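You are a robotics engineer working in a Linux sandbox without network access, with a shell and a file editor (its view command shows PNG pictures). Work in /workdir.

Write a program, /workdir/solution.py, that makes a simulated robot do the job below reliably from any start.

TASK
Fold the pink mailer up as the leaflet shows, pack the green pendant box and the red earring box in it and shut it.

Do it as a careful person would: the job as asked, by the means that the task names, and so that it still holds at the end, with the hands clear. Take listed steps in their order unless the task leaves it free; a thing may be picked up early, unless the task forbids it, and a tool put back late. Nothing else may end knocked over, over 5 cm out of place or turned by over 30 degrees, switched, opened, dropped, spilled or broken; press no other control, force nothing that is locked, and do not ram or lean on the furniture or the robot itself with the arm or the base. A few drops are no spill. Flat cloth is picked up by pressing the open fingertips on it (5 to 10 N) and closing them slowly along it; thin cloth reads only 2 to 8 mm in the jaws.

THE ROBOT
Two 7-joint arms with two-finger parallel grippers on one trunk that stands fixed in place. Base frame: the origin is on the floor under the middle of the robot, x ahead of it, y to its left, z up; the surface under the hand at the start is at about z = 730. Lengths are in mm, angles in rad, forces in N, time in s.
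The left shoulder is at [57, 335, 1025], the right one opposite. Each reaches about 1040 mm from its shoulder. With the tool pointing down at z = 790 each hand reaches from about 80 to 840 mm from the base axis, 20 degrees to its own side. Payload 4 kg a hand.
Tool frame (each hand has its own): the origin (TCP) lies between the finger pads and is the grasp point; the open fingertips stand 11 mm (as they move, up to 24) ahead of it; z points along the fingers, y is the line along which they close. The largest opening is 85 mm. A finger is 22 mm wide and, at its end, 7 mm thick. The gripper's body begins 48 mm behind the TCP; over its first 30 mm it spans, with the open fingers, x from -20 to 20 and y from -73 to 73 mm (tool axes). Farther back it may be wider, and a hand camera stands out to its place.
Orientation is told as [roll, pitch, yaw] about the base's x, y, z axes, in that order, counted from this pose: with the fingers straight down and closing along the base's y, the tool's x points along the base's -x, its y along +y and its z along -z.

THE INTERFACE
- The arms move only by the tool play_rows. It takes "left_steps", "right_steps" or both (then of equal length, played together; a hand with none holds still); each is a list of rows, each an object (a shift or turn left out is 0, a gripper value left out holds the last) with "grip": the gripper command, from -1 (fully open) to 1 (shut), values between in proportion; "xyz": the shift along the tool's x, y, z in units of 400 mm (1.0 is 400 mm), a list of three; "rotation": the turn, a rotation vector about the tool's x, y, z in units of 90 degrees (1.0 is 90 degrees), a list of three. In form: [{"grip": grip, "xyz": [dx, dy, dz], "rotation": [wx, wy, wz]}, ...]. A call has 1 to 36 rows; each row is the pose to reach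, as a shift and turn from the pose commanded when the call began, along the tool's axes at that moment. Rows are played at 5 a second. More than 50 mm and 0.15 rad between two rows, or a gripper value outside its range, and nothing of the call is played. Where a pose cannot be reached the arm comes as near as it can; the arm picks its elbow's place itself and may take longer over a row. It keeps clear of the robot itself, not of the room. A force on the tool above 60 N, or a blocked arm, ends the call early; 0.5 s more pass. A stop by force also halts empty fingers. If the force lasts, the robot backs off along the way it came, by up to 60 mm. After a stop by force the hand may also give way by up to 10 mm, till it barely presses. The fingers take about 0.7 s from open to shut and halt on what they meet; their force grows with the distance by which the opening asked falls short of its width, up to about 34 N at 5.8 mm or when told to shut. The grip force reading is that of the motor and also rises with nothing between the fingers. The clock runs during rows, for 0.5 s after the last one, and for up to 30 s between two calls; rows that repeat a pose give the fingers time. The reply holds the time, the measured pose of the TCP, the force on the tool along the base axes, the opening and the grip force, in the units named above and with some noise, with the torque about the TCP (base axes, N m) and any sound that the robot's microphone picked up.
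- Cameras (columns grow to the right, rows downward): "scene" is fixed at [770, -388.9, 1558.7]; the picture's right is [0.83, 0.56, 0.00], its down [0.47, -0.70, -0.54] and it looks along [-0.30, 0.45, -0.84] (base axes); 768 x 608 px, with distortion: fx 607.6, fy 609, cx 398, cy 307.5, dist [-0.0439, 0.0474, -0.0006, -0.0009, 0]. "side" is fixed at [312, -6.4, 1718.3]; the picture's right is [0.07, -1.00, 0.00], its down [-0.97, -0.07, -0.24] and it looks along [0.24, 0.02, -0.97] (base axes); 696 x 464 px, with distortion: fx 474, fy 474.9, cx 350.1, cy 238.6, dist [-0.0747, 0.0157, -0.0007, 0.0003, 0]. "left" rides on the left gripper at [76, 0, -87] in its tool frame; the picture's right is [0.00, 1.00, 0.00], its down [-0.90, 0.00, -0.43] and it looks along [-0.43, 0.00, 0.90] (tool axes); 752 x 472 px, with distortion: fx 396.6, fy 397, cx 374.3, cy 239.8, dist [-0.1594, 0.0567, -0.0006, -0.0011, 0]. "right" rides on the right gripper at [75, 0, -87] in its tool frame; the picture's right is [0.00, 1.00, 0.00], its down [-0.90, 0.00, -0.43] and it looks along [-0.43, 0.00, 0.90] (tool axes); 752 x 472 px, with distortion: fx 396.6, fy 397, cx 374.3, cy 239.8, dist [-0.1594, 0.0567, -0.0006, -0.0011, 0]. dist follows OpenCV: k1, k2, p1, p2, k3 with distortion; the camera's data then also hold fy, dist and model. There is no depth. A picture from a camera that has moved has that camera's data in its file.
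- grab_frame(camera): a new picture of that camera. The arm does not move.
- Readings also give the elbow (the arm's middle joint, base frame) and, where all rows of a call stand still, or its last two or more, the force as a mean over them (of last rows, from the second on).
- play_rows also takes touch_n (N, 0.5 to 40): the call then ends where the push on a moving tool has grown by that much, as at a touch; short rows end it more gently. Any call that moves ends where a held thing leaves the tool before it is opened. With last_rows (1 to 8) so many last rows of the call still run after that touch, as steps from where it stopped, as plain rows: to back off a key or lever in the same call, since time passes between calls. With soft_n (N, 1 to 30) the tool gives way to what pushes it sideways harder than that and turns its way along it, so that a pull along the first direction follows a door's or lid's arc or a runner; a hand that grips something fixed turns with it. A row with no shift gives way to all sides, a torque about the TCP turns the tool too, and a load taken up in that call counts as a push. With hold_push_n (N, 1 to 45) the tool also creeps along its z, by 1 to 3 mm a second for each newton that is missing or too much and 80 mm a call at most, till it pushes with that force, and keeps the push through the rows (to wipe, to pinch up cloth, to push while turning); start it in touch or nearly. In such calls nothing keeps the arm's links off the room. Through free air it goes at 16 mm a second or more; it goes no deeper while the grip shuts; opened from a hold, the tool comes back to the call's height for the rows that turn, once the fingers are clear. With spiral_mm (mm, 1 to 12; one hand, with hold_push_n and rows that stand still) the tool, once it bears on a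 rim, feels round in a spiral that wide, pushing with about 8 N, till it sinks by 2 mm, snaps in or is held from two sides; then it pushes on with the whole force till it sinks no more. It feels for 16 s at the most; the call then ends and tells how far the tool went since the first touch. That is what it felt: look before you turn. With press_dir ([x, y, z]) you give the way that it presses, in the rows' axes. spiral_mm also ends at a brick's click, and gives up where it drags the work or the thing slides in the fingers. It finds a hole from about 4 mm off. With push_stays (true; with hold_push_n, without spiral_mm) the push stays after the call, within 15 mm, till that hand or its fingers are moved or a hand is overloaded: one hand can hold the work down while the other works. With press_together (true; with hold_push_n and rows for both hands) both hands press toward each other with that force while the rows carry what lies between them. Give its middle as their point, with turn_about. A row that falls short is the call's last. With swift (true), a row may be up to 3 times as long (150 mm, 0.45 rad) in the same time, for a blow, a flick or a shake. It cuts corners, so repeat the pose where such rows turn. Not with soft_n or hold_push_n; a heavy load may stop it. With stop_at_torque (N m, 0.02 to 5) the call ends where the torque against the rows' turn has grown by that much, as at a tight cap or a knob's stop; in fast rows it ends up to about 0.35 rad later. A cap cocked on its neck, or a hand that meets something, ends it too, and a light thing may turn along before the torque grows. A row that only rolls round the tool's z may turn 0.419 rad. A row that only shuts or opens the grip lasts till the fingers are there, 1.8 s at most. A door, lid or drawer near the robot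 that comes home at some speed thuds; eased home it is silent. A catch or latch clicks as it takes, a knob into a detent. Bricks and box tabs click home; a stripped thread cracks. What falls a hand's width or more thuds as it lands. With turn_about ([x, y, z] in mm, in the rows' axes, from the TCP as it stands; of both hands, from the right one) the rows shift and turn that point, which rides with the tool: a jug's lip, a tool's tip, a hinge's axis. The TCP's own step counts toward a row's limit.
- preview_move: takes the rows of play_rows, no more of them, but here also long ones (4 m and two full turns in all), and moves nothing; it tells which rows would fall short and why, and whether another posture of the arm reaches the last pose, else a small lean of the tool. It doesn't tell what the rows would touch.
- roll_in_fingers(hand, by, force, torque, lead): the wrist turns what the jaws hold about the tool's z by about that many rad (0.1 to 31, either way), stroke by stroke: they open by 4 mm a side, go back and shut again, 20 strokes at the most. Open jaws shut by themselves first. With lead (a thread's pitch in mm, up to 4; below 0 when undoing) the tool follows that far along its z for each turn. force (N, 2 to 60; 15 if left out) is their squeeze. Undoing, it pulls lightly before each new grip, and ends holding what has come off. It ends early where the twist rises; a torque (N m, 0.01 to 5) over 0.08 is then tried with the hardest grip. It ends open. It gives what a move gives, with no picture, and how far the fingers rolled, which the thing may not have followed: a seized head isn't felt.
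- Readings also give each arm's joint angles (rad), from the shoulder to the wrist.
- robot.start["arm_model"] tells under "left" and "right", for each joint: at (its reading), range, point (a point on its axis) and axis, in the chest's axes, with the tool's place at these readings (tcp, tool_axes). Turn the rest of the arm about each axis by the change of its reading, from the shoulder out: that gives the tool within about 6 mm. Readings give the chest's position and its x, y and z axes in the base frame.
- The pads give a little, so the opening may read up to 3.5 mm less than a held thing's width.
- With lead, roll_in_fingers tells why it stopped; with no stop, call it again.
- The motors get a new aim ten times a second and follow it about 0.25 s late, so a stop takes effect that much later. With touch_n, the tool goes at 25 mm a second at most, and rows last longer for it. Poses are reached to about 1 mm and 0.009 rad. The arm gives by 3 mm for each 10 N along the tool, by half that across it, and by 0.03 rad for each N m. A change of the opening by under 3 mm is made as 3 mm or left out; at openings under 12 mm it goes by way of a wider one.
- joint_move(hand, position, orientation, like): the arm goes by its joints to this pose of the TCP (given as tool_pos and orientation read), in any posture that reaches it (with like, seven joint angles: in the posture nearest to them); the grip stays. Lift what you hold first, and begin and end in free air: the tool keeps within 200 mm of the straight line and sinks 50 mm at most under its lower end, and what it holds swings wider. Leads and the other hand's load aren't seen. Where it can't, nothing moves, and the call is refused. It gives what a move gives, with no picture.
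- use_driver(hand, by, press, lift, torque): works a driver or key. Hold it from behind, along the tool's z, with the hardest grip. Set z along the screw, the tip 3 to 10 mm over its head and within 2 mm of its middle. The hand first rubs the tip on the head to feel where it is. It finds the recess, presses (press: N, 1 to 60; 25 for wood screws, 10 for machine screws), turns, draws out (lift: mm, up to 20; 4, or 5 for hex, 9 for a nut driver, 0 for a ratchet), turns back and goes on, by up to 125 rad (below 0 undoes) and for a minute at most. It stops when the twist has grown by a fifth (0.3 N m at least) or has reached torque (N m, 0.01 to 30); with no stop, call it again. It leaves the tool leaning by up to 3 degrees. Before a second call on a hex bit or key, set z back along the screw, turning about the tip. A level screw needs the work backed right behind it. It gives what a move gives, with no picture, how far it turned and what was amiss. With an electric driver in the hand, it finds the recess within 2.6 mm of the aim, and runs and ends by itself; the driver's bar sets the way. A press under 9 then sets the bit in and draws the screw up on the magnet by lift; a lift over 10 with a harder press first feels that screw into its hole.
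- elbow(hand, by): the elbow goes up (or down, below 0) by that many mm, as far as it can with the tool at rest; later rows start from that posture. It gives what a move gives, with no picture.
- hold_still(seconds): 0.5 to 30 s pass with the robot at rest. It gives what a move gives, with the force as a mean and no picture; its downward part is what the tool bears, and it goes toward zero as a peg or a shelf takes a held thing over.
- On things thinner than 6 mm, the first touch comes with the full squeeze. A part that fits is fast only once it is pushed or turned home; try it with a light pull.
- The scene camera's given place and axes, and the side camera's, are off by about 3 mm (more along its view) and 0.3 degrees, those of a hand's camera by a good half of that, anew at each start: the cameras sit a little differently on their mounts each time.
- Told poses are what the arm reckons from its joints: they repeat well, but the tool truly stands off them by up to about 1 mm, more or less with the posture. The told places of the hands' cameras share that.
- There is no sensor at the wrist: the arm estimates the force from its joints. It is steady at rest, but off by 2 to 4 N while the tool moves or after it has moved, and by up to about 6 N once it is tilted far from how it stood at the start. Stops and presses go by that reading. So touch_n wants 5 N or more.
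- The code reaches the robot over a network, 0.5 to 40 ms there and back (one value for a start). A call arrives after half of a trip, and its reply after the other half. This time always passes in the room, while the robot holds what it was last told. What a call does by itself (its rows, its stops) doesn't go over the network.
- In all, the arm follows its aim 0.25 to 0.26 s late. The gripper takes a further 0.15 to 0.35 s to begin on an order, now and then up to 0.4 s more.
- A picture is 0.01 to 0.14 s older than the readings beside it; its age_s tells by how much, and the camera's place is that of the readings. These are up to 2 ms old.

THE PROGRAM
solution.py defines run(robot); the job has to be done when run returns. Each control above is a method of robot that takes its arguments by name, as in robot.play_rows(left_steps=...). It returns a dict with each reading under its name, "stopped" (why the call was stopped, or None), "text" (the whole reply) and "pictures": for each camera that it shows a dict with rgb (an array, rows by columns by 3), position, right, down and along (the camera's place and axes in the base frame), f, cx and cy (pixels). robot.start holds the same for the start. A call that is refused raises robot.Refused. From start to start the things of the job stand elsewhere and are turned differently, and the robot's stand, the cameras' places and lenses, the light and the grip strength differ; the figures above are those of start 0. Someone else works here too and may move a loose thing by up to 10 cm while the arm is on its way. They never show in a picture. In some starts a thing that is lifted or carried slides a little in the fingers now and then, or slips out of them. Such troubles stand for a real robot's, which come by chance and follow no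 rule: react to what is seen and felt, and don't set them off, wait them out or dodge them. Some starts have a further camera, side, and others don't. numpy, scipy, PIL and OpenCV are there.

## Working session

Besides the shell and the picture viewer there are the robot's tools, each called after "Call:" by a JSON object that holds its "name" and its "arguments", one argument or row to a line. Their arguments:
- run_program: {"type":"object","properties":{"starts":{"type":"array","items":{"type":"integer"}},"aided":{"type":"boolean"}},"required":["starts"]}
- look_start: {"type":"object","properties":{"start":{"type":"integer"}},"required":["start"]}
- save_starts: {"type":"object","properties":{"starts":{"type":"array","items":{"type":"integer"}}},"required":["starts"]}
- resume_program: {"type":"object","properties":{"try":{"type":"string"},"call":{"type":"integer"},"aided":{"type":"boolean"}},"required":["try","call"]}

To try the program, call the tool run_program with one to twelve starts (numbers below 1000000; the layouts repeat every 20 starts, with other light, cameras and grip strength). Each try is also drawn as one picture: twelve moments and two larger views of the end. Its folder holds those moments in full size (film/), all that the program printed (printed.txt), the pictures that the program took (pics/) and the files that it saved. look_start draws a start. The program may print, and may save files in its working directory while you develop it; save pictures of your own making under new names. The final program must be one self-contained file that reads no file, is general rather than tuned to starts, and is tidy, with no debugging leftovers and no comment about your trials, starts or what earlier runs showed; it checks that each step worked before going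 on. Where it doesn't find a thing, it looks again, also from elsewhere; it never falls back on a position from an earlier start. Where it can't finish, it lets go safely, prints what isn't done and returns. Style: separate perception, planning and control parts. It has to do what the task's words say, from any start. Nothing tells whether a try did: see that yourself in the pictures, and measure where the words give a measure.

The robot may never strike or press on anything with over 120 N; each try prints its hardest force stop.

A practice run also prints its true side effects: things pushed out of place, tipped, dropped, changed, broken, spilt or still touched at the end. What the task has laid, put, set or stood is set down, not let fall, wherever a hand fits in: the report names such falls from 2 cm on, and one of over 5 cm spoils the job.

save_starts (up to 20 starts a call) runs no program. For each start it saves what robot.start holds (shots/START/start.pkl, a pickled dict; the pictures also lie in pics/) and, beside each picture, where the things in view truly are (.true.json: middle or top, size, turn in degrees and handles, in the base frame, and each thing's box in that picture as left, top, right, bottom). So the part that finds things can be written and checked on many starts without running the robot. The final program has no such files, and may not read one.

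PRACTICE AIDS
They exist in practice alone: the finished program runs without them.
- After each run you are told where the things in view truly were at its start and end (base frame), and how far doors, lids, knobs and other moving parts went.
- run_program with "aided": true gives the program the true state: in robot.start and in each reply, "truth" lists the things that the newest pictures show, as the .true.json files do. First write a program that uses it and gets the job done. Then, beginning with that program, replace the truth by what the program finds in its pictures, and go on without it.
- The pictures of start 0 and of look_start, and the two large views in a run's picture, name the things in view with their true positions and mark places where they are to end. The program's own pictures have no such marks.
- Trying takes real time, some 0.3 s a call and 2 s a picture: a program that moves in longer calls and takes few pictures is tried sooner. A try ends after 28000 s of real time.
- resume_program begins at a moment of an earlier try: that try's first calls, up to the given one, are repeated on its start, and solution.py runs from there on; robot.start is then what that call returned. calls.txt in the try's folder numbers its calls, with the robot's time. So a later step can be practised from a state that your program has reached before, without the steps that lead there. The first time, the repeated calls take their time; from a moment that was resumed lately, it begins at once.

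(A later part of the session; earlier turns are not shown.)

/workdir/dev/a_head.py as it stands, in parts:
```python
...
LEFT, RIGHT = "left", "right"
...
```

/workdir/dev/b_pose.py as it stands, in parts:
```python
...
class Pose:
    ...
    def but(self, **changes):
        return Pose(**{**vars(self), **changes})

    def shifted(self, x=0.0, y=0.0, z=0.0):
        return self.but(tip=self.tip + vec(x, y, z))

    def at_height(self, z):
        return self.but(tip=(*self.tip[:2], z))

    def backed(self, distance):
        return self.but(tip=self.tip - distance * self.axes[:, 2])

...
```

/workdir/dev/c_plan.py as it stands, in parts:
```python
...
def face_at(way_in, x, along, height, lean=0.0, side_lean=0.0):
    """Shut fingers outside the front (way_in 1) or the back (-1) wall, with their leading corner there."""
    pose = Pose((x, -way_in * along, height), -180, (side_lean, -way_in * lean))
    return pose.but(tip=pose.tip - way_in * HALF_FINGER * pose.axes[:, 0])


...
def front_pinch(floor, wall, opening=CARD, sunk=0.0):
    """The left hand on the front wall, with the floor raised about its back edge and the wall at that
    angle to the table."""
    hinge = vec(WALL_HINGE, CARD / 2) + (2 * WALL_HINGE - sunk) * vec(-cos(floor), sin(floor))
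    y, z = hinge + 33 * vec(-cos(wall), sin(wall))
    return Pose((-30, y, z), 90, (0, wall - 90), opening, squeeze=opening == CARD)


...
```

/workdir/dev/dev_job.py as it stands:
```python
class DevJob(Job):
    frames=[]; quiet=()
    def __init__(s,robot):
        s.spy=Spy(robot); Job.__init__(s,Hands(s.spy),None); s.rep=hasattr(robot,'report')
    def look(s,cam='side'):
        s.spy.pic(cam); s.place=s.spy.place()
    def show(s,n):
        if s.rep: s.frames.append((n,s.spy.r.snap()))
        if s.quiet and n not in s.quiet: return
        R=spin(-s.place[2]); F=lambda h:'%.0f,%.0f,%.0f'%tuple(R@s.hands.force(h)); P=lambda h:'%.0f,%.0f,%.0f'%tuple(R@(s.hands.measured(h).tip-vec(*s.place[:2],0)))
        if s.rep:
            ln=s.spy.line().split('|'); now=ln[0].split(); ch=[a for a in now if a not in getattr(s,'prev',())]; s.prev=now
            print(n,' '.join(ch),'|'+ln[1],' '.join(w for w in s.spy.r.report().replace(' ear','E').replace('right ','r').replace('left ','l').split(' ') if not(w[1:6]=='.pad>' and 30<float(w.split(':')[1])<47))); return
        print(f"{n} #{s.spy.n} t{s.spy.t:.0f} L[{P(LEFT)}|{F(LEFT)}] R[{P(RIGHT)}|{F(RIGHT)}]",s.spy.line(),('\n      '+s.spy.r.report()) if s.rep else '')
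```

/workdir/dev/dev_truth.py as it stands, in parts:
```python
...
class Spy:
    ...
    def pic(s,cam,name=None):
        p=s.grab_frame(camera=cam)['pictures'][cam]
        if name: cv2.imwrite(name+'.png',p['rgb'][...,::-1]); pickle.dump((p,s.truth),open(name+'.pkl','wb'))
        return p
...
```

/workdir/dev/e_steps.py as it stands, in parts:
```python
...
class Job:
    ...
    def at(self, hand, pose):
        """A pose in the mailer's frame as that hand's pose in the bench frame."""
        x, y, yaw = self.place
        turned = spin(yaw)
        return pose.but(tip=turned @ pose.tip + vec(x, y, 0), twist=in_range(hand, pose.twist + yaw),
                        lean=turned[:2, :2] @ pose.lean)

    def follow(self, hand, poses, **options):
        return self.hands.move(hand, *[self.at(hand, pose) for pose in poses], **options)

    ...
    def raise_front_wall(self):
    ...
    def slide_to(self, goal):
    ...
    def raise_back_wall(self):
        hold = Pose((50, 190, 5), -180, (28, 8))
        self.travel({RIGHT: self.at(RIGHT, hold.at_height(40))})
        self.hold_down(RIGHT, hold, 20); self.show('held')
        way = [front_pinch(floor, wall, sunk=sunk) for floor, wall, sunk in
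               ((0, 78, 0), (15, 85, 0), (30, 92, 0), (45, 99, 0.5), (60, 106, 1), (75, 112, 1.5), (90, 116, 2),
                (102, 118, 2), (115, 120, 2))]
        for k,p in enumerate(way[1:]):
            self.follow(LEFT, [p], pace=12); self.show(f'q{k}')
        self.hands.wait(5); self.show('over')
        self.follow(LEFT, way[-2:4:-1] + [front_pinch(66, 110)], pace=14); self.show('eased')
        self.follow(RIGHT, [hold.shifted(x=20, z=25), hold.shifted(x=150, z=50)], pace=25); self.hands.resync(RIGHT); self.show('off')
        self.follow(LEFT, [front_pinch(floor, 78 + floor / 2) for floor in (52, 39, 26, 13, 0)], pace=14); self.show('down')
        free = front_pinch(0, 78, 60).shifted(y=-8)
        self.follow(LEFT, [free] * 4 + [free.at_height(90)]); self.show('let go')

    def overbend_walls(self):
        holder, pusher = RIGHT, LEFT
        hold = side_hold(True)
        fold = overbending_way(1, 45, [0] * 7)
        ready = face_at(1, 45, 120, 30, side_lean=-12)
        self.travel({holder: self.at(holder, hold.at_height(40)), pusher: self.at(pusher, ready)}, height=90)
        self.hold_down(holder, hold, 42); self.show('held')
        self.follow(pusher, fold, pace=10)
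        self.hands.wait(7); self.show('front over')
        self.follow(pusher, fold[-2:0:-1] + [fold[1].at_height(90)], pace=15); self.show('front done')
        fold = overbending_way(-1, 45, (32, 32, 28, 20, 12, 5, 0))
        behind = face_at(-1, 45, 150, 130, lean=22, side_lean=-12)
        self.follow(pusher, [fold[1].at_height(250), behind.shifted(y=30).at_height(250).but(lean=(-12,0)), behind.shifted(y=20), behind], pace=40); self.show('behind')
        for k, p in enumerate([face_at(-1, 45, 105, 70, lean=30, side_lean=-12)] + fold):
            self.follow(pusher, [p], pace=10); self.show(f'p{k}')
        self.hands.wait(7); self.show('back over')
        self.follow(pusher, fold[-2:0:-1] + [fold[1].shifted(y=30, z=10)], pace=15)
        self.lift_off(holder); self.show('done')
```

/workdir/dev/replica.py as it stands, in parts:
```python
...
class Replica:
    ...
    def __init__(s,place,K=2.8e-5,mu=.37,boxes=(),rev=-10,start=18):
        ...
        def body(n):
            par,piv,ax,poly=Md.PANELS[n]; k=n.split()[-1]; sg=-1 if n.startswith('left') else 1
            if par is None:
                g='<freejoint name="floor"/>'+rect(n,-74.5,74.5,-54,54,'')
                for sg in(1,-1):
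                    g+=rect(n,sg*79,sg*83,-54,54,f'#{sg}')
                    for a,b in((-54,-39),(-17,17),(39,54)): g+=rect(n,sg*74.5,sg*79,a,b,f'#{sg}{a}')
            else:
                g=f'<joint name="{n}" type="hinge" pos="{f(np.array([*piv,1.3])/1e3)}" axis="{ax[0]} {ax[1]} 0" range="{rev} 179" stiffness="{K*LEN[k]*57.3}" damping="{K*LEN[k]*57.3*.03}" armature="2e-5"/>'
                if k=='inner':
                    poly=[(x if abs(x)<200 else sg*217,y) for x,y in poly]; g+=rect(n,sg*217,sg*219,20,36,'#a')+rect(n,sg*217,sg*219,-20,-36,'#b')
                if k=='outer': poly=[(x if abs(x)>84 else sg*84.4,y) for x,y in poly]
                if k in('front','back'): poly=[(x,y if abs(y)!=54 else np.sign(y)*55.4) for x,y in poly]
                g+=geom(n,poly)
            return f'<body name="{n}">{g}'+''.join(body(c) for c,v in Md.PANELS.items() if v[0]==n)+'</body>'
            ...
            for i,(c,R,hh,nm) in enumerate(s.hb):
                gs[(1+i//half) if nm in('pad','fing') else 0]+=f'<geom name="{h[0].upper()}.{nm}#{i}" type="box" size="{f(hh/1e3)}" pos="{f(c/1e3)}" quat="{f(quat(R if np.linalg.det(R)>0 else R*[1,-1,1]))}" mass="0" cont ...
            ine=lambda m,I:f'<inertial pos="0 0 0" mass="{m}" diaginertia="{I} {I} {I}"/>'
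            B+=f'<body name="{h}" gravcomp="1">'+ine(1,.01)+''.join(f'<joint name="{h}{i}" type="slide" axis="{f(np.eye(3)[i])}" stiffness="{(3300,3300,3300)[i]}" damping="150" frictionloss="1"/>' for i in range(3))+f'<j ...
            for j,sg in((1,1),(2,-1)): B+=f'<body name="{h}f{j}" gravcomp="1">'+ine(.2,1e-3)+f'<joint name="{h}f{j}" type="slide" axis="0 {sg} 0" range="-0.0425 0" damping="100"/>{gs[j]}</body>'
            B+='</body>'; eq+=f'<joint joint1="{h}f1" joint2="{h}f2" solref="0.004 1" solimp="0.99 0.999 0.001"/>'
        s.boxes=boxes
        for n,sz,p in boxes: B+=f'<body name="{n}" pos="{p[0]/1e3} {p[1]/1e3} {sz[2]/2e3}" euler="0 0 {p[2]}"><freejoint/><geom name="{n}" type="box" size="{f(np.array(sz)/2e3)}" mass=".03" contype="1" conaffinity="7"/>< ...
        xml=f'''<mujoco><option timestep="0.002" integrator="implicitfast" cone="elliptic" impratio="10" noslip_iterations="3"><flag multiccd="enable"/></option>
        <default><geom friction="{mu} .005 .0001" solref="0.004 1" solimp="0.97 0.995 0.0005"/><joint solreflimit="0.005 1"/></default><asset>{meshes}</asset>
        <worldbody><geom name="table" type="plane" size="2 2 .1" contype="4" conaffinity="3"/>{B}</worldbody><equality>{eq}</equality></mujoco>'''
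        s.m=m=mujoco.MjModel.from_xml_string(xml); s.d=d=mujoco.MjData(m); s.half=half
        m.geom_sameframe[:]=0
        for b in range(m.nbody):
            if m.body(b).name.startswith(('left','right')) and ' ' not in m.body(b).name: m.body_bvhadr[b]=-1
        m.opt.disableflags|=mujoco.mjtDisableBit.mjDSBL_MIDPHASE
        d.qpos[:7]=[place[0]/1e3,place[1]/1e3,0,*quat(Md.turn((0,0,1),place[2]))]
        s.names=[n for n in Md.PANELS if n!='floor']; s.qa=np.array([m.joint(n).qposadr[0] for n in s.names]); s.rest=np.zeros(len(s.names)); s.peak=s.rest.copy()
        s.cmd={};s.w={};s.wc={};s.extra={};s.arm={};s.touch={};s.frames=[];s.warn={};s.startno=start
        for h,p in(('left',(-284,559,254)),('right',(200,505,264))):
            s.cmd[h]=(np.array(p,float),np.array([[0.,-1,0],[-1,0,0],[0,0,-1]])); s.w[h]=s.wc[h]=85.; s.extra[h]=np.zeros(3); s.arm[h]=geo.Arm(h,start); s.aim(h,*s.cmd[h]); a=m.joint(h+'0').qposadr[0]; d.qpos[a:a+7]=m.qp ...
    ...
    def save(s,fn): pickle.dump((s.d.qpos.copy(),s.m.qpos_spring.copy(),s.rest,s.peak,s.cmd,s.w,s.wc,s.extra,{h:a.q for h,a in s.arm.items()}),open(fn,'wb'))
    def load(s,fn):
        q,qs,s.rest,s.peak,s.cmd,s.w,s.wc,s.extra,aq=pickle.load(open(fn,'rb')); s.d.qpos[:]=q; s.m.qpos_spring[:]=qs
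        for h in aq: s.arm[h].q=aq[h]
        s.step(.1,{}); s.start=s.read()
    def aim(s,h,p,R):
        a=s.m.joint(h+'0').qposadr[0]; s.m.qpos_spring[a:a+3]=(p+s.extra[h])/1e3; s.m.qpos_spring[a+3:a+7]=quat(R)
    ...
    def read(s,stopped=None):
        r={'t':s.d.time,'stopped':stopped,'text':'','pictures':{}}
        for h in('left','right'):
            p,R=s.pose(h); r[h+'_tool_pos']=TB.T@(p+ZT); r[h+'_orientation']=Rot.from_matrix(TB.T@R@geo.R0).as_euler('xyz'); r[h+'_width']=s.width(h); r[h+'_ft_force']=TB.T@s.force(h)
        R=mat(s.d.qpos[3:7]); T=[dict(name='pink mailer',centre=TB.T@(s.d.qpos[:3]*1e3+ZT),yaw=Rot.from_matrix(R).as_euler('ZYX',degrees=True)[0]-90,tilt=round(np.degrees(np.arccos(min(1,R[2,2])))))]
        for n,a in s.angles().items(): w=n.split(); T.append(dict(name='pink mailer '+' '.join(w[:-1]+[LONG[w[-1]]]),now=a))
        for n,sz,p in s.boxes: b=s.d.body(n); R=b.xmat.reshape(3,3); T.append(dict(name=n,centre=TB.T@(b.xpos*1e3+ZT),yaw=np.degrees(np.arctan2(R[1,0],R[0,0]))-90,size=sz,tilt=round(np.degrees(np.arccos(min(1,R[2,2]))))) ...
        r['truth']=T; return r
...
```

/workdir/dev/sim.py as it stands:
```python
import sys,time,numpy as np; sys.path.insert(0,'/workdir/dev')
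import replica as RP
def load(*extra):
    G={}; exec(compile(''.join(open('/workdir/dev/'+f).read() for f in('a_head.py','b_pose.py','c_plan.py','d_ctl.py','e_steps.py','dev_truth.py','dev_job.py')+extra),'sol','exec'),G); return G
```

```bash
cd /workdir/dev; python3 - <<'E'
s=open('replica.py').read()
s=s.replace("m.geom_sameframe[:]=0","m.geom_sameframe[:]=0; m.dof_armature[:3]=.2; m.dof_armature[3:6]=6e-4; mujoco.mj_setConst(m,d)")
s=s.replace('armature="2e-5"','armature="1.5e-4"').replace('*57.3*.03}','*57.3*.05}').replace('impratio="10" noslip_iterations="3"','impratio="100"')
open('replica.py','w').write(s)
E
cat > s1.py <<'E'
from sim import *
G=load(); t=time.time(); r=RP.Replica((-125,426,6)); j=G['DevJob'](r); j.look(); j.quiet=('done',); j.raise_front_wall(); j.quiet=(); j.look(); j.slide_to((-127,400,0)); j.raise_back_wall(); r.save('/tmp/a2.pkl')
j.look(); j.overbend_walls(); r.save('/tmp/a3.pkl'); print(time.time()-t)
E
python3 s1.py
```

```text
done front=63 |-125 429 5 L.pad>table:7.3 L.pad>front:13.5  !!{'hands': 27.46}
pinched front=78 |-126 429 5 L.pad>front:82.2
slid  |-128 400 -0 L.pad>front:70.1
held  |-128 400 0 L.pad>front:69.9 R.pad>lid:20.0
q0 back=10 front=72 lid=3 |-128 401 -0 tilt13 L.pad>front:68.4 R.pad>lid:20.0
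q1 back=24 front=65 lid=4 |-128 406 -0 tilt27 L.pad>front:68.3 R.pad>lid:20.0
q2 back=41 front=56 lid=2 |-128 414 -0 tilt43 L.pad>front:68.9 R.pad>lid:21.3
q3 back=58 front=48 |-128 426 -0 tilt59 L.pad>front:68.9 R.pad>lid:20.0
q4 back=74 front=39 |-128 439 -0 tilt74 L.pad>front:71.8 R.pad>lid:22.7
q5 back=89 front=28 |-128 452 -0 tilt89 L.pad>front:68.6 R.pad>lid:20.0
q6 back=101 front=18 |-128 464 -0 tilt101 L.pad>front:80.0 R.pad>lid:21.8
q7 back=113 front=7 |-128 475 -0 tilt114 L.pad>front:81.1 R.pad>lid:24.2
over back=111 front=5 lid=4 |-128 477 -0 tilt115 L.pad>front:79.9 R.pad>lid:21.3
eased back=63 front=42 |-128 433 -0 tilt67 L.pad>front:74.4 R.pad>lid:22.2
off back=76 front=34 |-128 424 0 tilt76 L.pad>front:77.0
down back=63 front=73 |-128 398 -0 tilt5 L.pad>front:76.8
let go front=36 |-128 409 -0 L.knuck>front:3.8 L.pad>front:6.5
held  |-128 409 -0 
front over front=140 LFE=-8 RFE=-8 |-128 411 -1 L.pad>front:22.2 floor>rfrontE:118.6 floor>lfrontE:118.6 rfrontE>router:8.0 lfrontE>louter:8.0
front done front=83 |-128 411 -1 floor>rfrontE:95.9 floor>lfrontE:95.8 L.pad>front:15.9
behind  |-128 410 -1 
  #40 play_rows: force 
p0 back=69 flap=-10 lid=-10 |-127 406 1 L.body>flap:73.6 L.block>flap:12.7
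  #41 play_rows: force 
p1 back=65 |-120 390 6 L.body>flap:87.5 L.knuck>flap:6.6 R.pad>router:27.4
  #42 play_rows: force 
p2 back=63 |-114 380 7 L.knuck>flap:19.8 L.body>flap:98.2 L.block>flap:32.8 R.pad>router:29.3 R.pad>rtop:24.0
  #43 play_rows: force 
p3 back=61 RBE=-11 RT=2 |-107 365 8 L.knuck>flap:52.3 L.body>flap:95.3 L.block>flap:56.9 R.pad>router:75.3 R.pad>rtop:11.0 R.pad>rbackE:13.5
  #44 play_rows: force 
p4 back=62 lid=-11 RBE=-10 |-105 363 8 L.knuck>flap:38.3 L.body>flap:100.1 L.block>flap:41.7 R.pad>rbackE:20.4
  #45 play_rows: force 
p5 back=64 |-103 359 9 L.knuck>flap:52.3 L.body>flap:118.7 L.block>flap:40.8 R.pad>rbackE:28.8
  #46 play_rows: force 
p6 back=65 flap=-11 lid=-10 RBE=-11 |-101 356 10 L.knuck>flap:63.1 L.body>flap:124.3 L.block>flap:55.9 R.pad>router:29.4
  #47 play_rows: force 
p7 back=66 lid=-11 |-100 354 11 L.knuck>flap:73.8 L.body>flap:138.5 L.block>flap:72.2
back over back=67 |-100 354 11 L.knuck>flap:76.9 L.body>flap:174.2 L.block>flap:68.5 R.pad>router:30.0
  #49 play_rows: force 
done back=58 lid=-5 |-232 103 -37 tilt47 L.knuck>flap:82.0 L.body>flap:181.4 L.block>flap:141.4 R.pad>rbackE:55.7 R.pad>router:26.9 L.palm>flap:22.2
27.979839086532593
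```

```bash
cd /workdir/dev; python3 - <<'E'
s=open('e_steps.py').read()
s=s.replace('''self.follow(LEFT, [front_pinch(floor, 78 + floor / 2) for floor in (52, 39, 26, 13, 0)], pace=14); self.show('down')
        free = front_pinch(0, 78, 60).shifted(y=-8)''','''self.follow(LEFT, [front_pinch(floor, 110) for floor in (52, 39, 26, 13, 0, 0, 0, 0, 0, 0)], pace=14); self.show('down')
        self.follow(LEFT, [front_pinch(0, wall) for wall in (96, 84, 72)], pace=14)
        free = front_pinch(0, 72, 60).shifted(y=-6, z=4)''')
s=s.replace("self.follow(LEFT, [free] * 4 + [free.at_height(90)])","self.follow(LEFT, [free] * 4 + [free.backed(60)])")
s=s.replace('''behind = face_at(-1, 45, 150, 130, lean=22, side_lean=-12)
        self.follow(pusher, [fold[1].at_height(250), behind.shifted(y=30).at_height(250).but(lean=(-12,0)), behind.shifted(y=20), behind], pace=40); self.show('behind')
        for k, p in enumerate([face_at(-1, 45, 105, 70, lean=30, side_lean=-12)] + fold):''','''fold = fold[2:]
        behind = face_at(-1, 45, 215, 150, side_lean=-12)
        self.follow(pusher, [face_at(1, 45, 60, 255, side_lean=-12), behind.at_height(255), behind], pace=40); self.show('behind')
        for k, p in enumerate([face_at(-1, 45, *q, side_lean=-12) for q in ((150, 140, 15), (110, 140, 28), (76, 140, 32), (66, 90, 32))] + fold):''')
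s=s.replace("self.follow(pusher, fold[-2:0:-1] + [fold[1].shifted(y=30, z=10)], pace=15)","self.follow(pusher, fold[-2::-1] + [fold[0].shifted(y=35, z=10)], pace=15)")
open('e_steps.py','w').write(s)
E
cat > s1.py <<'E'
from sim import *
G=load(); t=time.time(); r=RP.Replica((-125,426,6)); r.load('/tmp/a1.pkl'); j=G['DevJob'](r); j.place=(-127,400,0); j.hands.aim['left']=j.at('left',G['front_pinch'](0,78)); j.quiet=('let go',); j.raise_back_wall(); r.save('/tmp/a2.pkl')
j.quiet=(); j.look(); j.overbend_walls(); r.save('/tmp/a3.pkl'); print(time.time()-t)
E
python3 s1.py
cat > t2.py <<'E'
def run(robot):
    j=DevJob(robot); j.look(); j.raise_front_wall(); j.look(); j.slide_to((-127,400,0)); j.spy.pic('scene'); j.raise_back_wall(); j.look(); j.show('looked'); j.overbend_walls(); j.look(); j.show('end')
E
cat > mkd.sh <<'E'
#!/bin/bash
cd /workdir/dev; ./mk.sh a_head.py b_pose.py c_plan.py d_ctl.py e_steps.py dev_truth.py dev_job.py "$@"
E
chmod +x mkd.sh; ./mkd.sh t2.py
```

```text
let go back=63 front=58 |-129 398 -0 L.pad>front:76.4 R.pad>lid:24.1  !!{'l j4': 0.0}
held  |-129 398 -0  !!{'l j4': 0.02}
front over front=140 LFE=-9 RFE=-9 |-129 400 -1 L.pad>front:24.1 floor>rfrontE:120.9 floor>lfrontE:120.9 rfrontE>router:8.1 lfrontE>louter:8.1
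front done front=83 |-129 400 -1 floor>rfrontE:96.9 floor>lfrontE:96.8 L.pad>front:16.0
behind  |-129 400 -1 
p0 back=64 |-129 400 -1 L.knuck>flap:0.2
p1 back=68 lid=2 |-129 400 -1 L.knuck>flap:0.2
p2 back=78 lid=8 |-129 400 -1 L.knuck>flap:0.3 L.pad>lid:0.9
p3 back=82 lid=5 |-129 400 -1 L.pad>lid:1.7
p4 back=91 |-129 400 -1 L.pad>lid:3.0 L.pad>back:4.4
p5 back=105 |-129 400 -1 L.pad>back:3.5
p6 back=120 lid=2 |-129 400 -0 L.pad>back:4.7
p7 back=134 |-129 400 -0 L.pad>back:6.4 floor>rbackE:8.0 floor>lbackE:8.0 rbackE>router:1.6 lbackE>louter:1.8
p8 back=140 LBE=-5 lid=3 RBE=-5 |-129 399 -0 floor>rbackE:140.9 floor>lbackE:140.8 L.pad>back:24.4 rbackE>router:10.7 lbackE>louter:9.3
back over LBE=-10 RBE=-10 |-129 398 0 floor>rbackE:144.0 floor>lbackE:143.9 L.pad>back:23.6 rbackE>router:3.7 lbackE>louter:3.6
done back=82 |-129 398 0 floor>rbackE:117.7 floor>lbackE:117.7 L.pad>back:17.7
19.234055757522583
ok
```

```bash
cd /workdir; ls dev; cat dev/mkd.sh; cat dev/a_head.py dev/b_pose.py dev/c_plan.py
```

```text
a_head.py
b_pose.py
c_plan.py
cam.py
d_ctl.py
dev_job.py
dev_truth.py
e1.py
e2.py
e3.py
e4.py
e5.py
e6.py
e_steps.py
geo.py
lib0.py
mk.sh
mkd.sh
model.py
replica.py
s1.py
sim.py
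t1.py
t2.py
#!/bin/bash
cd /workdir/dev; ./mk.sh a_head.py b_pose.py c_plan.py d_ctl.py e_steps.py dev_truth.py dev_job.py "$@"
"""Folds a card mailer, packs two small boxes into it and shuts it.

Lengths are in mm, angles in degrees, forces in N. All work is done in the bench frame: x to the robot's
right, y away from it, z up from the table. The mailer's own frame has the same axes when it lies square
with its lid away from the robot, and its origin under the middle of its floor.
"""
import cv2
import numpy as np
from scipy import ndimage, optimize
from scipy.spatial.transform import Rotation

TABLE_HEIGHT = 730.0
TO_BENCH = np.array([[0.0, -1.0, 0.0], [1.0, 0.0, 0.0], [0.0, 0.0, 1.0]])
LEFT, RIGHT = "left", "right"
OTHER = {LEFT: RIGHT, RIGHT: LEFT}
SIGN = {LEFT: -1, RIGHT: 1}


class Trouble(Exception):
    """A step that could not be done."""


def vec(*values):
    return np.array(values, float)


def cos(degrees):
    return np.cos(np.radians(degrees))


def sin(degrees):
    return np.sin(np.radians(degrees))


def turn(axis, degrees):
    """The rotation by so many degrees about a unit axis."""
    x, y, z = axis
    cross = np.array([[0.0, -z, y], [z, 0.0, -x], [-y, x, 0.0]])
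    return np.eye(3) + sin(degrees) * cross + (1 - cos(degrees)) * cross @ cross


def spin(degrees):
    return turn((0, 0, 1), degrees)


def from_base(point):
    return TO_BENCH @ np.asarray(point, float) - vec(0, 0, TABLE_HEIGHT)


# ---------------------------------------------------------------- hand poses

DOWN = np.array([[0.0, -1.0, 0.0], [-1.0, 0.0, 0.0], [0.0, 0.0, -1.0]])
FULL_OPENING = 85.0


def tip_reach(opening):
    """How far the fingertips stand ahead of the TCP."""
    return np.sqrt(57.15 ** 2 - (opening / 2 - 5.7) ** 2) - 32.9


def leaning(lean):
    size = np.hypot(*lean)
    return turn((-lean[1] / size, lean[0] / size, 0), size) if size > 1e-6 else np.eye(3)


class Pose:
    """A hand's pose, told by the point between its fingertips.

    twist: the turn about the fingers; at 0 they close along x and the camera is on the robot's side.
    lean: the way (x, y) in which the hand's body leans from upright, as long as the angle.
    opening: the gap between the fingers; with squeeze they are told to shut on a thing that wide.
    """

    def __init__(self, tip, twist, lean=(0, 0), opening=0.0, squeeze=False):
        self.tip, self.twist, self.lean = vec(*tip), float(twist), vec(*lean)
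        self.opening, self.squeeze = float(opening), squeeze

    @classmethod
    def of_tool(cls, hand, tcp, axes, opening):
        body = -axes[:, 2]
        sideways = np.hypot(*body[:2])
        lean = body[:2] / max(sideways, 1e-9) * np.degrees(np.arctan2(sideways, body[2]))
        upright = leaning(lean).T @ axes @ DOWN.T
        twist = np.degrees(np.arctan2(upright[1, 0], upright[0, 0]))
        return cls(tcp + axes[:, 2] * tip_reach(opening), in_range(hand, twist), lean, opening)

    @property
    def axes(self):
        return leaning(self.lean) @ spin(self.twist) @ DOWN

    @property
    def tcp(self):
        return self.tip - self.axes[:, 2] * tip_reach(self.opening)

    def but(self, **changes):
        return Pose(**{**vars(self), **changes})

    def shifted(self, x=0.0, y=0.0, z=0.0):
        return self.but(tip=self.tip + vec(x, y, z))

    def at_height(self, z):
        return self.but(tip=(*self.tip[:2], z))

    def backed(self, distance):
        return self.but(tip=self.tip - distance * self.axes[:, 2])

    def mirrored(self, sign):
        """The right hand's pose as it is for sign 1, the left hand's counterpart for sign -1."""
        return self.but(tip=self.tip * (sign, 1, 1), twist=self.twist * sign, lean=self.lean * (sign, 1))

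    def toward(self, other, share):
        def mix(name):
            return getattr(self, name) * (1 - share) + getattr(other, name) * share
        return Pose(mix("tip"), mix("twist"), mix("lean"), mix("opening"), other.squeeze)


def in_range(hand, twist):
    """The same twist within the turns that this hand's wrist can make."""
    middle = -137 * SIGN[hand]
    return (twist - middle + 180) % 360 - 180 + middle


# ---------------------------------------------------------------- planning

CARD = 2.6
HALF_FINGER = 11.0
WALL_HINGE, WALL = 54.0, 64.0
FLAP_HINGE, FLAP = 223.6, 56.9
CLEAR_HEIGHT = 150.0


def edge_lift(hinge, length, up_to=35):
    """The way of an upright finger's face, as (distance from the floor's middle, height), that is pushed
    against the edge of a flat panel and takes it up by friction."""
    radius = length - 5.5
    way = [(hinge + length + 6, -0.5), (hinge + radius, -0.5)]
    return way + [(hinge + radius * cos(angle), radius * sin(angle)) for angle in np.linspace(0, up_to, 6)[1:]]


def on_wall(angle, radius=50.0):
    """(distance from the floor's middle, height) of a point on the outside of a wall folded that far."""
    return (WALL_HINGE + radius * cos(angle) + CARD / 2 * sin(angle),
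            CARD / 2 + radius * sin(angle) - CARD / 2 * cos(angle))


def face_at(way_in, x, along, height, lean=0.0, side_lean=0.0):
    """Shut fingers outside the front (way_in 1) or the back (-1) wall, with their leading corner there."""
    pose = Pose((x, -way_in * along, height), -180, (side_lean, -way_in * lean))
    return pose.but(tip=pose.tip - way_in * HALF_FINGER * pose.axes[:, 0])


def side_hold(camera_out):
    """The right hand's open fingertips on the flat right side, outside the sweep of the ears."""
    return Pose((143, 0, 8), -270 if camera_out else -90, (27, 0), 76)


def front_lifting_ways(x):
    away = -12 * np.sign(x)
    lift = [face_at(1, x, *point) for point in edge_lift(WALL_HINGE, WALL)]
    push = [face_at(1, x, 84, 40, side_lean=away / 2), face_at(1, x, 68, 46, side_lean=away)]
    return lift, push + [face_at(1, x, *on_wall(angle), side_lean=away) for angle in (90, 102, 114)]


def front_pinch(floor, wall, opening=CARD, sunk=0.0):
    """The left hand on the front wall, with the floor raised about its back edge and the wall at that
    angle to the table."""
    hinge = vec(WALL_HINGE, CARD / 2) + (2 * WALL_HINGE - sunk) * vec(-cos(floor), sin(floor))
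    y, z = hinge + 33 * vec(-cos(wall), sin(wall))
    return Pose((-30, y, z), 90, (0, wall - 90), opening, squeeze=opening == CARD)


def overbending_way(way_in, x, leans):
    return [face_at(way_in, x, *on_wall(angle), lean=lean, side_lean=-12)
            for angle, lean in zip((60, 75, 90, 105, 120, 135, 147), leans)]
```

```bash
cd /workdir; cat dev/d_ctl.py dev/e_steps.py dev/dev_truth.py dev/dev_job.py dev/t2.py
```

```text
# ---------------------------------------------------------------- control

ROWS_PER_CALL = 36


class Hands:
    """Moves the two hands along poses in the bench frame and keeps their readings."""

    def __init__(self, robot):
        self.robot = robot
        self.reading = robot.start
        self.aim = {hand: self.measured(hand) for hand in SIGN}

    def measured(self, hand):
        turned = Rotation.from_euler("xyz", self.reading[hand + "_orientation"]).as_matrix()
        axes = TO_BENCH @ turned @ np.diag([-1.0, 1.0, -1.0])
        return Pose.of_tool(hand, from_base(self.reading[hand + "_tool_pos"]), axes, self.opening(hand))

    def opening(self, hand):
        return float(np.clip(self.reading[hand + "_width"], 0, FULL_OPENING))

    def force(self, hand):
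        return TO_BENCH @ np.asarray(self.reading[hand + "_ft_force"], float)

    def resync(self, hand):
        """Takes the place that the hand has reached as its aim."""
        aim, real = self.aim[hand], self.measured(hand)
        tip = real.tcp + real.axes[:, 2] * tip_reach(aim.opening)
        self.aim[hand] = real.but(tip=tip, opening=aim.opening, squeeze=aim.squeeze)

    def rows(self, hand, poses):
        tcp, axes = self.aim[hand].tcp, self.aim[hand].axes
        return [{"xyz": (axes.T @ (pose.tcp - tcp) / 400).tolist(),
                 "rotation": (Rotation.from_matrix(axes.T @ pose.axes).as_rotvec() / (np.pi / 2)).tolist(),
                 "grip": 1.0 if pose.squeeze else float(np.clip(1 - 2 * pose.opening / FULL_OPENING, -1, 1))}
                for pose in poses]

    def play(self, poses, **options):
        """Plays equally long lists of poses, one for each moving hand; tells why it ended early, or None."""
        for first in range(0, len(next(iter(poses.values()))), ROWS_PER_CALL):
            batch = {hand: some[first:first + ROWS_PER_CALL] for hand, some in poses.items()}
            steps = {hand + "_steps": self.rows(hand, some) for hand, some in batch.items()}
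            self.reading = self.robot.play_rows(**steps, **options)
            ended = self.reading["stopped"] or ("out of reach" if "out of reach" in self.reading["text"] else None)
            for hand, some in batch.items():
                self.aim[hand] = some[-1]
                if ended or "hold_push_n" in options:
                    self.resync(hand)
            if ended:
                return ended
        return None

    def move_both(self, ways, pace=45.0, turning=8.0, **options):
        """Takes each hand through its list of poses, in step, by at most pace mm and turning degrees a row."""
        last = {hand: self.aim[hand] for hand in ways}
        poses = {hand: [] for hand in ways}
        for index in range(max(len(way) for way in ways.values())):
            goal = {hand: way[min(index, len(way) - 1)] for hand, way in ways.items()}
            count = max(rows_between(last[hand], goal[hand], pace, turning) for hand in ways)
            for hand in ways:
                poses[hand] += [last[hand].toward(goal[hand], (row + 1) / count) for row in range(count)]
            last = goal
        return self.play(poses, **options)

    def move(self, hand, *way, **options):
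        return self.move_both({hand: way}, **options)

    def press(self, hand, force):
        """Presses straight down with that force, which stays until the hand is moved."""
        aim = self.aim[hand]
        self.play({hand: [aim] * 8}, hold_push_n=force, push_stays=True, press_dir=((vec(0, 0, 1) - aim.axes[2]) / np.linalg.norm(vec(0, 0, 1) - aim.axes[2])).tolist())

    def wait(self, seconds):
        self.reading = self.robot.hold_still(seconds=seconds)


def rows_between(start, end, pace, turning):
    angle = np.hypot(abs(end.twist - start.twist), np.linalg.norm(end.lean - start.lean))
    shift = np.linalg.norm(end.tip - start.tip) / pace
    swing = (np.linalg.norm(end.tip - start.tip) + 24 * np.radians(angle) + abs(end.opening - start.opening) / 5) / 48
    return max(1, int(np.ceil(max(shift, swing, angle / turning) - 1e-6)))


# ---------------------------------------------------------------- the job

class Job:
    def __init__(self, hands, eyes):
        self.hands, self.eyes = hands, eyes
        self.place = None

    def at(self, hand, pose):
        """A pose in the mailer's frame as that hand's pose in the bench frame."""
        x, y, yaw = self.place
        turned = spin(yaw)
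        return pose.but(tip=turned @ pose.tip + vec(x, y, 0), twist=in_range(hand, pose.twist + yaw),
                        lean=turned[:2, :2] @ pose.lean)

    def follow(self, hand, poses, **options):
        return self.hands.move(hand, *[self.at(hand, pose) for pose in poses], **options)

    def travel(self, goals, height=CLEAR_HEIGHT):
        """Brings hands up, over and down to poses in the bench frame."""
        ways = {}
        for hand, goal in goals.items():
            start = self.hands.aim[hand]
            ways[hand] = [start.at_height(max(start.tip[2], height)), goal.at_height(max(goal.tip[2], height)), goal]
        self.hands.move_both(ways)

    def hold_down(self, hand, pose, force):
        self.follow(hand, [pose.shifted(z=3)], pace=25)
        self.hands.press(hand, force)

    def lift_off(self, hand, height=25):
        self.hands.move(hand, self.hands.aim[hand].shifted(z=height), pace=15)
        self.hands.resync(hand)

    def raise_front_wall(self):
        holder = LEFT if self.place[2] > 12 else RIGHT
        pusher, sign = OTHER[holder], SIGN[holder]
        hold = side_hold(False).mirrored(sign)
        lift, fold = front_lifting_ways(45 * sign)
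        self.travel({holder: self.at(holder, hold.at_height(40)), pusher: self.at(pusher, lift[0].at_height(40))})
        self.hold_down(holder, hold, 42); self.show('held')
        self.follow(pusher, lift[:1], pace=12); self.show('down')
        self.follow(pusher, lift[1:2], pace=3); self.show('pressed')
        self.follow(pusher, lift[2:], pace=3); self.show('lifted')
        self.follow(pusher, fold, pace=8)
        self.hands.wait(2); self.show('up')
        self.follow(pusher, fold[-2::-1] + [fold[0].shifted(y=-15), fold[0].shifted(y=-15, z=50)], pace=15)
        self.lift_off(holder); self.show('done')

    def slide_to(self, goal):
        hand = LEFT
        wide = front_pinch(0, 78, 60).shifted(y=-8, z=4)
        self.travel({hand: self.at(hand, wide), RIGHT: Pose((goal[0] + 260, goal[1] + 100, 170), -180, (25, 0))}, height=90)
        pinch = front_pinch(0, 78)
        self.follow(hand, [pinch.but(opening=30, squeeze=False)] * 2 + [pinch] * 5); self.show('pinched')
        start, way = vec(*self.place), []
        for share in np.linspace(0, 1, 7):
            self.place = start + share * (vec(*goal) - start)
            way.append(self.at(hand, pinch.shifted(z=4)))
        self.hands.move(hand, *way, self.at(hand, pinch), pace=12, turning=3); self.show('slid')

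    def raise_back_wall(self):
        hold = Pose((50, 190, 5), -180, (28, 8))
        self.travel({RIGHT: self.at(RIGHT, hold.at_height(40))})
        self.hold_down(RIGHT, hold, 20); self.show('held')
        way = [front_pinch(floor, wall, sunk=sunk) for floor, wall, sunk in
               ((0, 78, 0), (15, 85, 0), (30, 92, 0), (45, 99, 0.5), (60, 106, 1), (75, 112, 1.5), (90, 116, 2),
                (102, 118, 2), (115, 120, 2))]
        for k,p in enumerate(way[1:]):
            self.follow(LEFT, [p], pace=12); self.show(f'q{k}')
        self.hands.wait(5); self.show('over')
        self.follow(LEFT, way[-2:4:-1] + [front_pinch(66, 110)], pace=14); self.show('eased')
        self.follow(RIGHT, [hold.shifted(x=20, z=25), hold.shifted(x=150, z=50)], pace=25); self.hands.resync(RIGHT); self.show('off')
        self.follow(LEFT, [front_pinch(floor, 110) for floor in (52, 39, 26, 13, 0, 0, 0, 0, 0, 0)], pace=14); self.show('down')
        self.follow(LEFT, [front_pinch(0, wall) for wall in (96, 84, 72)], pace=14)
        free = front_pinch(0, 72, 60).shifted(y=-6, z=4)
        self.follow(LEFT, [free] * 4 + [free.backed(60)]); self.show('let go')

    def overbend_walls(self):
        holder, pusher = RIGHT, LEFT
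        hold = side_hold(True)
        fold = overbending_way(1, 45, [0] * 7)
        ready = face_at(1, 45, 120, 30, side_lean=-12)
        self.travel({holder: self.at(holder, hold.at_height(40)), pusher: self.at(pusher, ready)}, height=90)
        self.hold_down(holder, hold, 42); self.show('held')
        self.follow(pusher, fold, pace=10)
        self.hands.wait(7); self.show('front over')
        self.follow(pusher, fold[-2:0:-1] + [fold[1].at_height(90)], pace=15); self.show('front done')
        fold = overbending_way(-1, 45, (32, 32, 28, 20, 12, 5, 0))
        fold = fold[2:]
        behind = face_at(-1, 45, 215, 150, side_lean=-12)
        self.follow(pusher, [face_at(1, 45, 60, 255, side_lean=-12), behind.at_height(255), behind], pace=40); self.show('behind')
        for k, p in enumerate([face_at(-1, 45, *q, side_lean=-12) for q in ((150, 140, 15), (110, 140, 28), (76, 140, 32), (66, 90, 32))] + fold):
            self.follow(pusher, [p], pace=10); self.show(f'p{k}')
        self.hands.wait(7); self.show('back over')
        self.follow(pusher, fold[-2::-1] + [fold[0].shifted(y=35, z=10)], pace=15)
        self.lift_off(holder); self.show('done')


import pickle, time
SHORT={'front wall':'front','back wall':'back','lid':'lid','tuck flap':'flap'}
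for _s in('left','right'):
    for _a,_b in(('front ear','front ear'),('back ear','back ear'),('outer wall','outer'),('wall top','top'),('inner wall','inner'),('lid wing','wing')): SHORT[f'{_s} {_a}']=f'{_s} {_b}'
class Spy:
    """wraps the robot, remembers the truth"""
    def __init__(s,robot):
        s.r=robot; s.start=robot.start; s.Refused=robot.Refused; s.truth={}; s.fresh={}; s.n=0; s.note(robot.start)
    def note(s,r):
        t=r.get('truth')
        if t:
            if isinstance(t,dict): t=t.get('things',[])
            s.fresh={x['name']:x for x in t}; s.truth.update(s.fresh)
        if 't' in r: s.t=r['t']
        return r
    def __getattr__(s,n):
        f=getattr(s.r,n)
        def g(**k):
            r=s.note(f(**k)); s.n+=1
            if n!='preview_move':
                ex=[l[:160] for l in r.get('text','').split('\n') if any(w in l for w in('sound','short','reach','click'))]
                if r.get('stopped') or ex: print(f'  #{s.n} {n}:',(r.get('stopped') or '')[:100],ex or '')
            return r
        return g
    def angles(s,src=None): return {SHORT[n[12:]]:t['now'] for n,t in (src or s.truth).items() if n[12:] in SHORT and n.startswith('pink mailer')}
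    def place(s,n='pink mailer'):
        t=s.truth[n]; return (*from_base(t['centre'])[:2],t['yaw']+90)
    def line(s):
        ab=lambda n:''.join(w[0] for w in n.split()).upper() if ' ' in n else n
        fr=s.angles(s.fresh); m=s.truth['pink mailer']
        return ' '.join(f"{ab(n)}={a:.0f}{'' if n in fr else '?'}" for n,a in sorted(s.angles().items()) if abs(a)>1.5)+' |%.0f %.0f %.0f'%s.place()+(f" tilt{m['tilt']}" if m['tilt'] else '')+('' if 'pink mailer' in s.fresh else '?')
    def pic(s,cam,name=None):
        p=s.grab_frame(camera=cam)['pictures'][cam]
        if name: cv2.imwrite(name+'.png',p['rgb'][...,::-1]); pickle.dump((p,s.truth),open(name+'.pkl','wb'))
        return p
def put(place,pose):
    R=spin(place[2]); return pose.but(tip=R@pose.tip+vec(place[0],place[1],0),twist=pose.twist+place[2],lean=R[:2,:2]@pose.lean)
class DevJob(Job):
    frames=[]; quiet=()
    def __init__(s,robot):
        s.spy=Spy(robot); Job.__init__(s,Hands(s.spy),None); s.rep=hasattr(robot,'report')
    def look(s,cam='side'):
        s.spy.pic(cam); s.place=s.spy.place()
    def show(s,n):
        if s.rep: s.frames.append((n,s.spy.r.snap()))
        if s.quiet and n not in s.quiet: return
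        R=spin(-s.place[2]); F=lambda h:'%.0f,%.0f,%.0f'%tuple(R@s.hands.force(h)); P=lambda h:'%.0f,%.0f,%.0f'%tuple(R@(s.hands.measured(h).tip-vec(*s.place[:2],0)))
        if s.rep:
            ln=s.spy.line().split('|'); now=ln[0].split(); ch=[a for a in now if a not in getattr(s,'prev',())]; s.prev=now
            print(n,' '.join(ch),'|'+ln[1],' '.join(w for w in s.spy.r.report().replace(' ear','E').replace('right ','r').replace('left ','l').split(' ') if not(w[1:6]=='.pad>' and 30<float(w.split(':')[1])<47))); return
        print(f"{n} #{s.spy.n} t{s.spy.t:.0f} L[{P(LEFT)}|{F(LEFT)}] R[{P(RIGHT)}|{F(RIGHT)}]",s.spy.line(),('\n      '+s.spy.r.report()) if s.rep else '')
def run(robot):
    j=DevJob(robot); j.look(); j.raise_front_wall(); j.look(); j.slide_to((-127,400,0)); j.spy.pic('scene'); j.raise_back_wall(); j.look(); j.show('looked'); j.overbend_walls(); j.look(); j.show('end')
```

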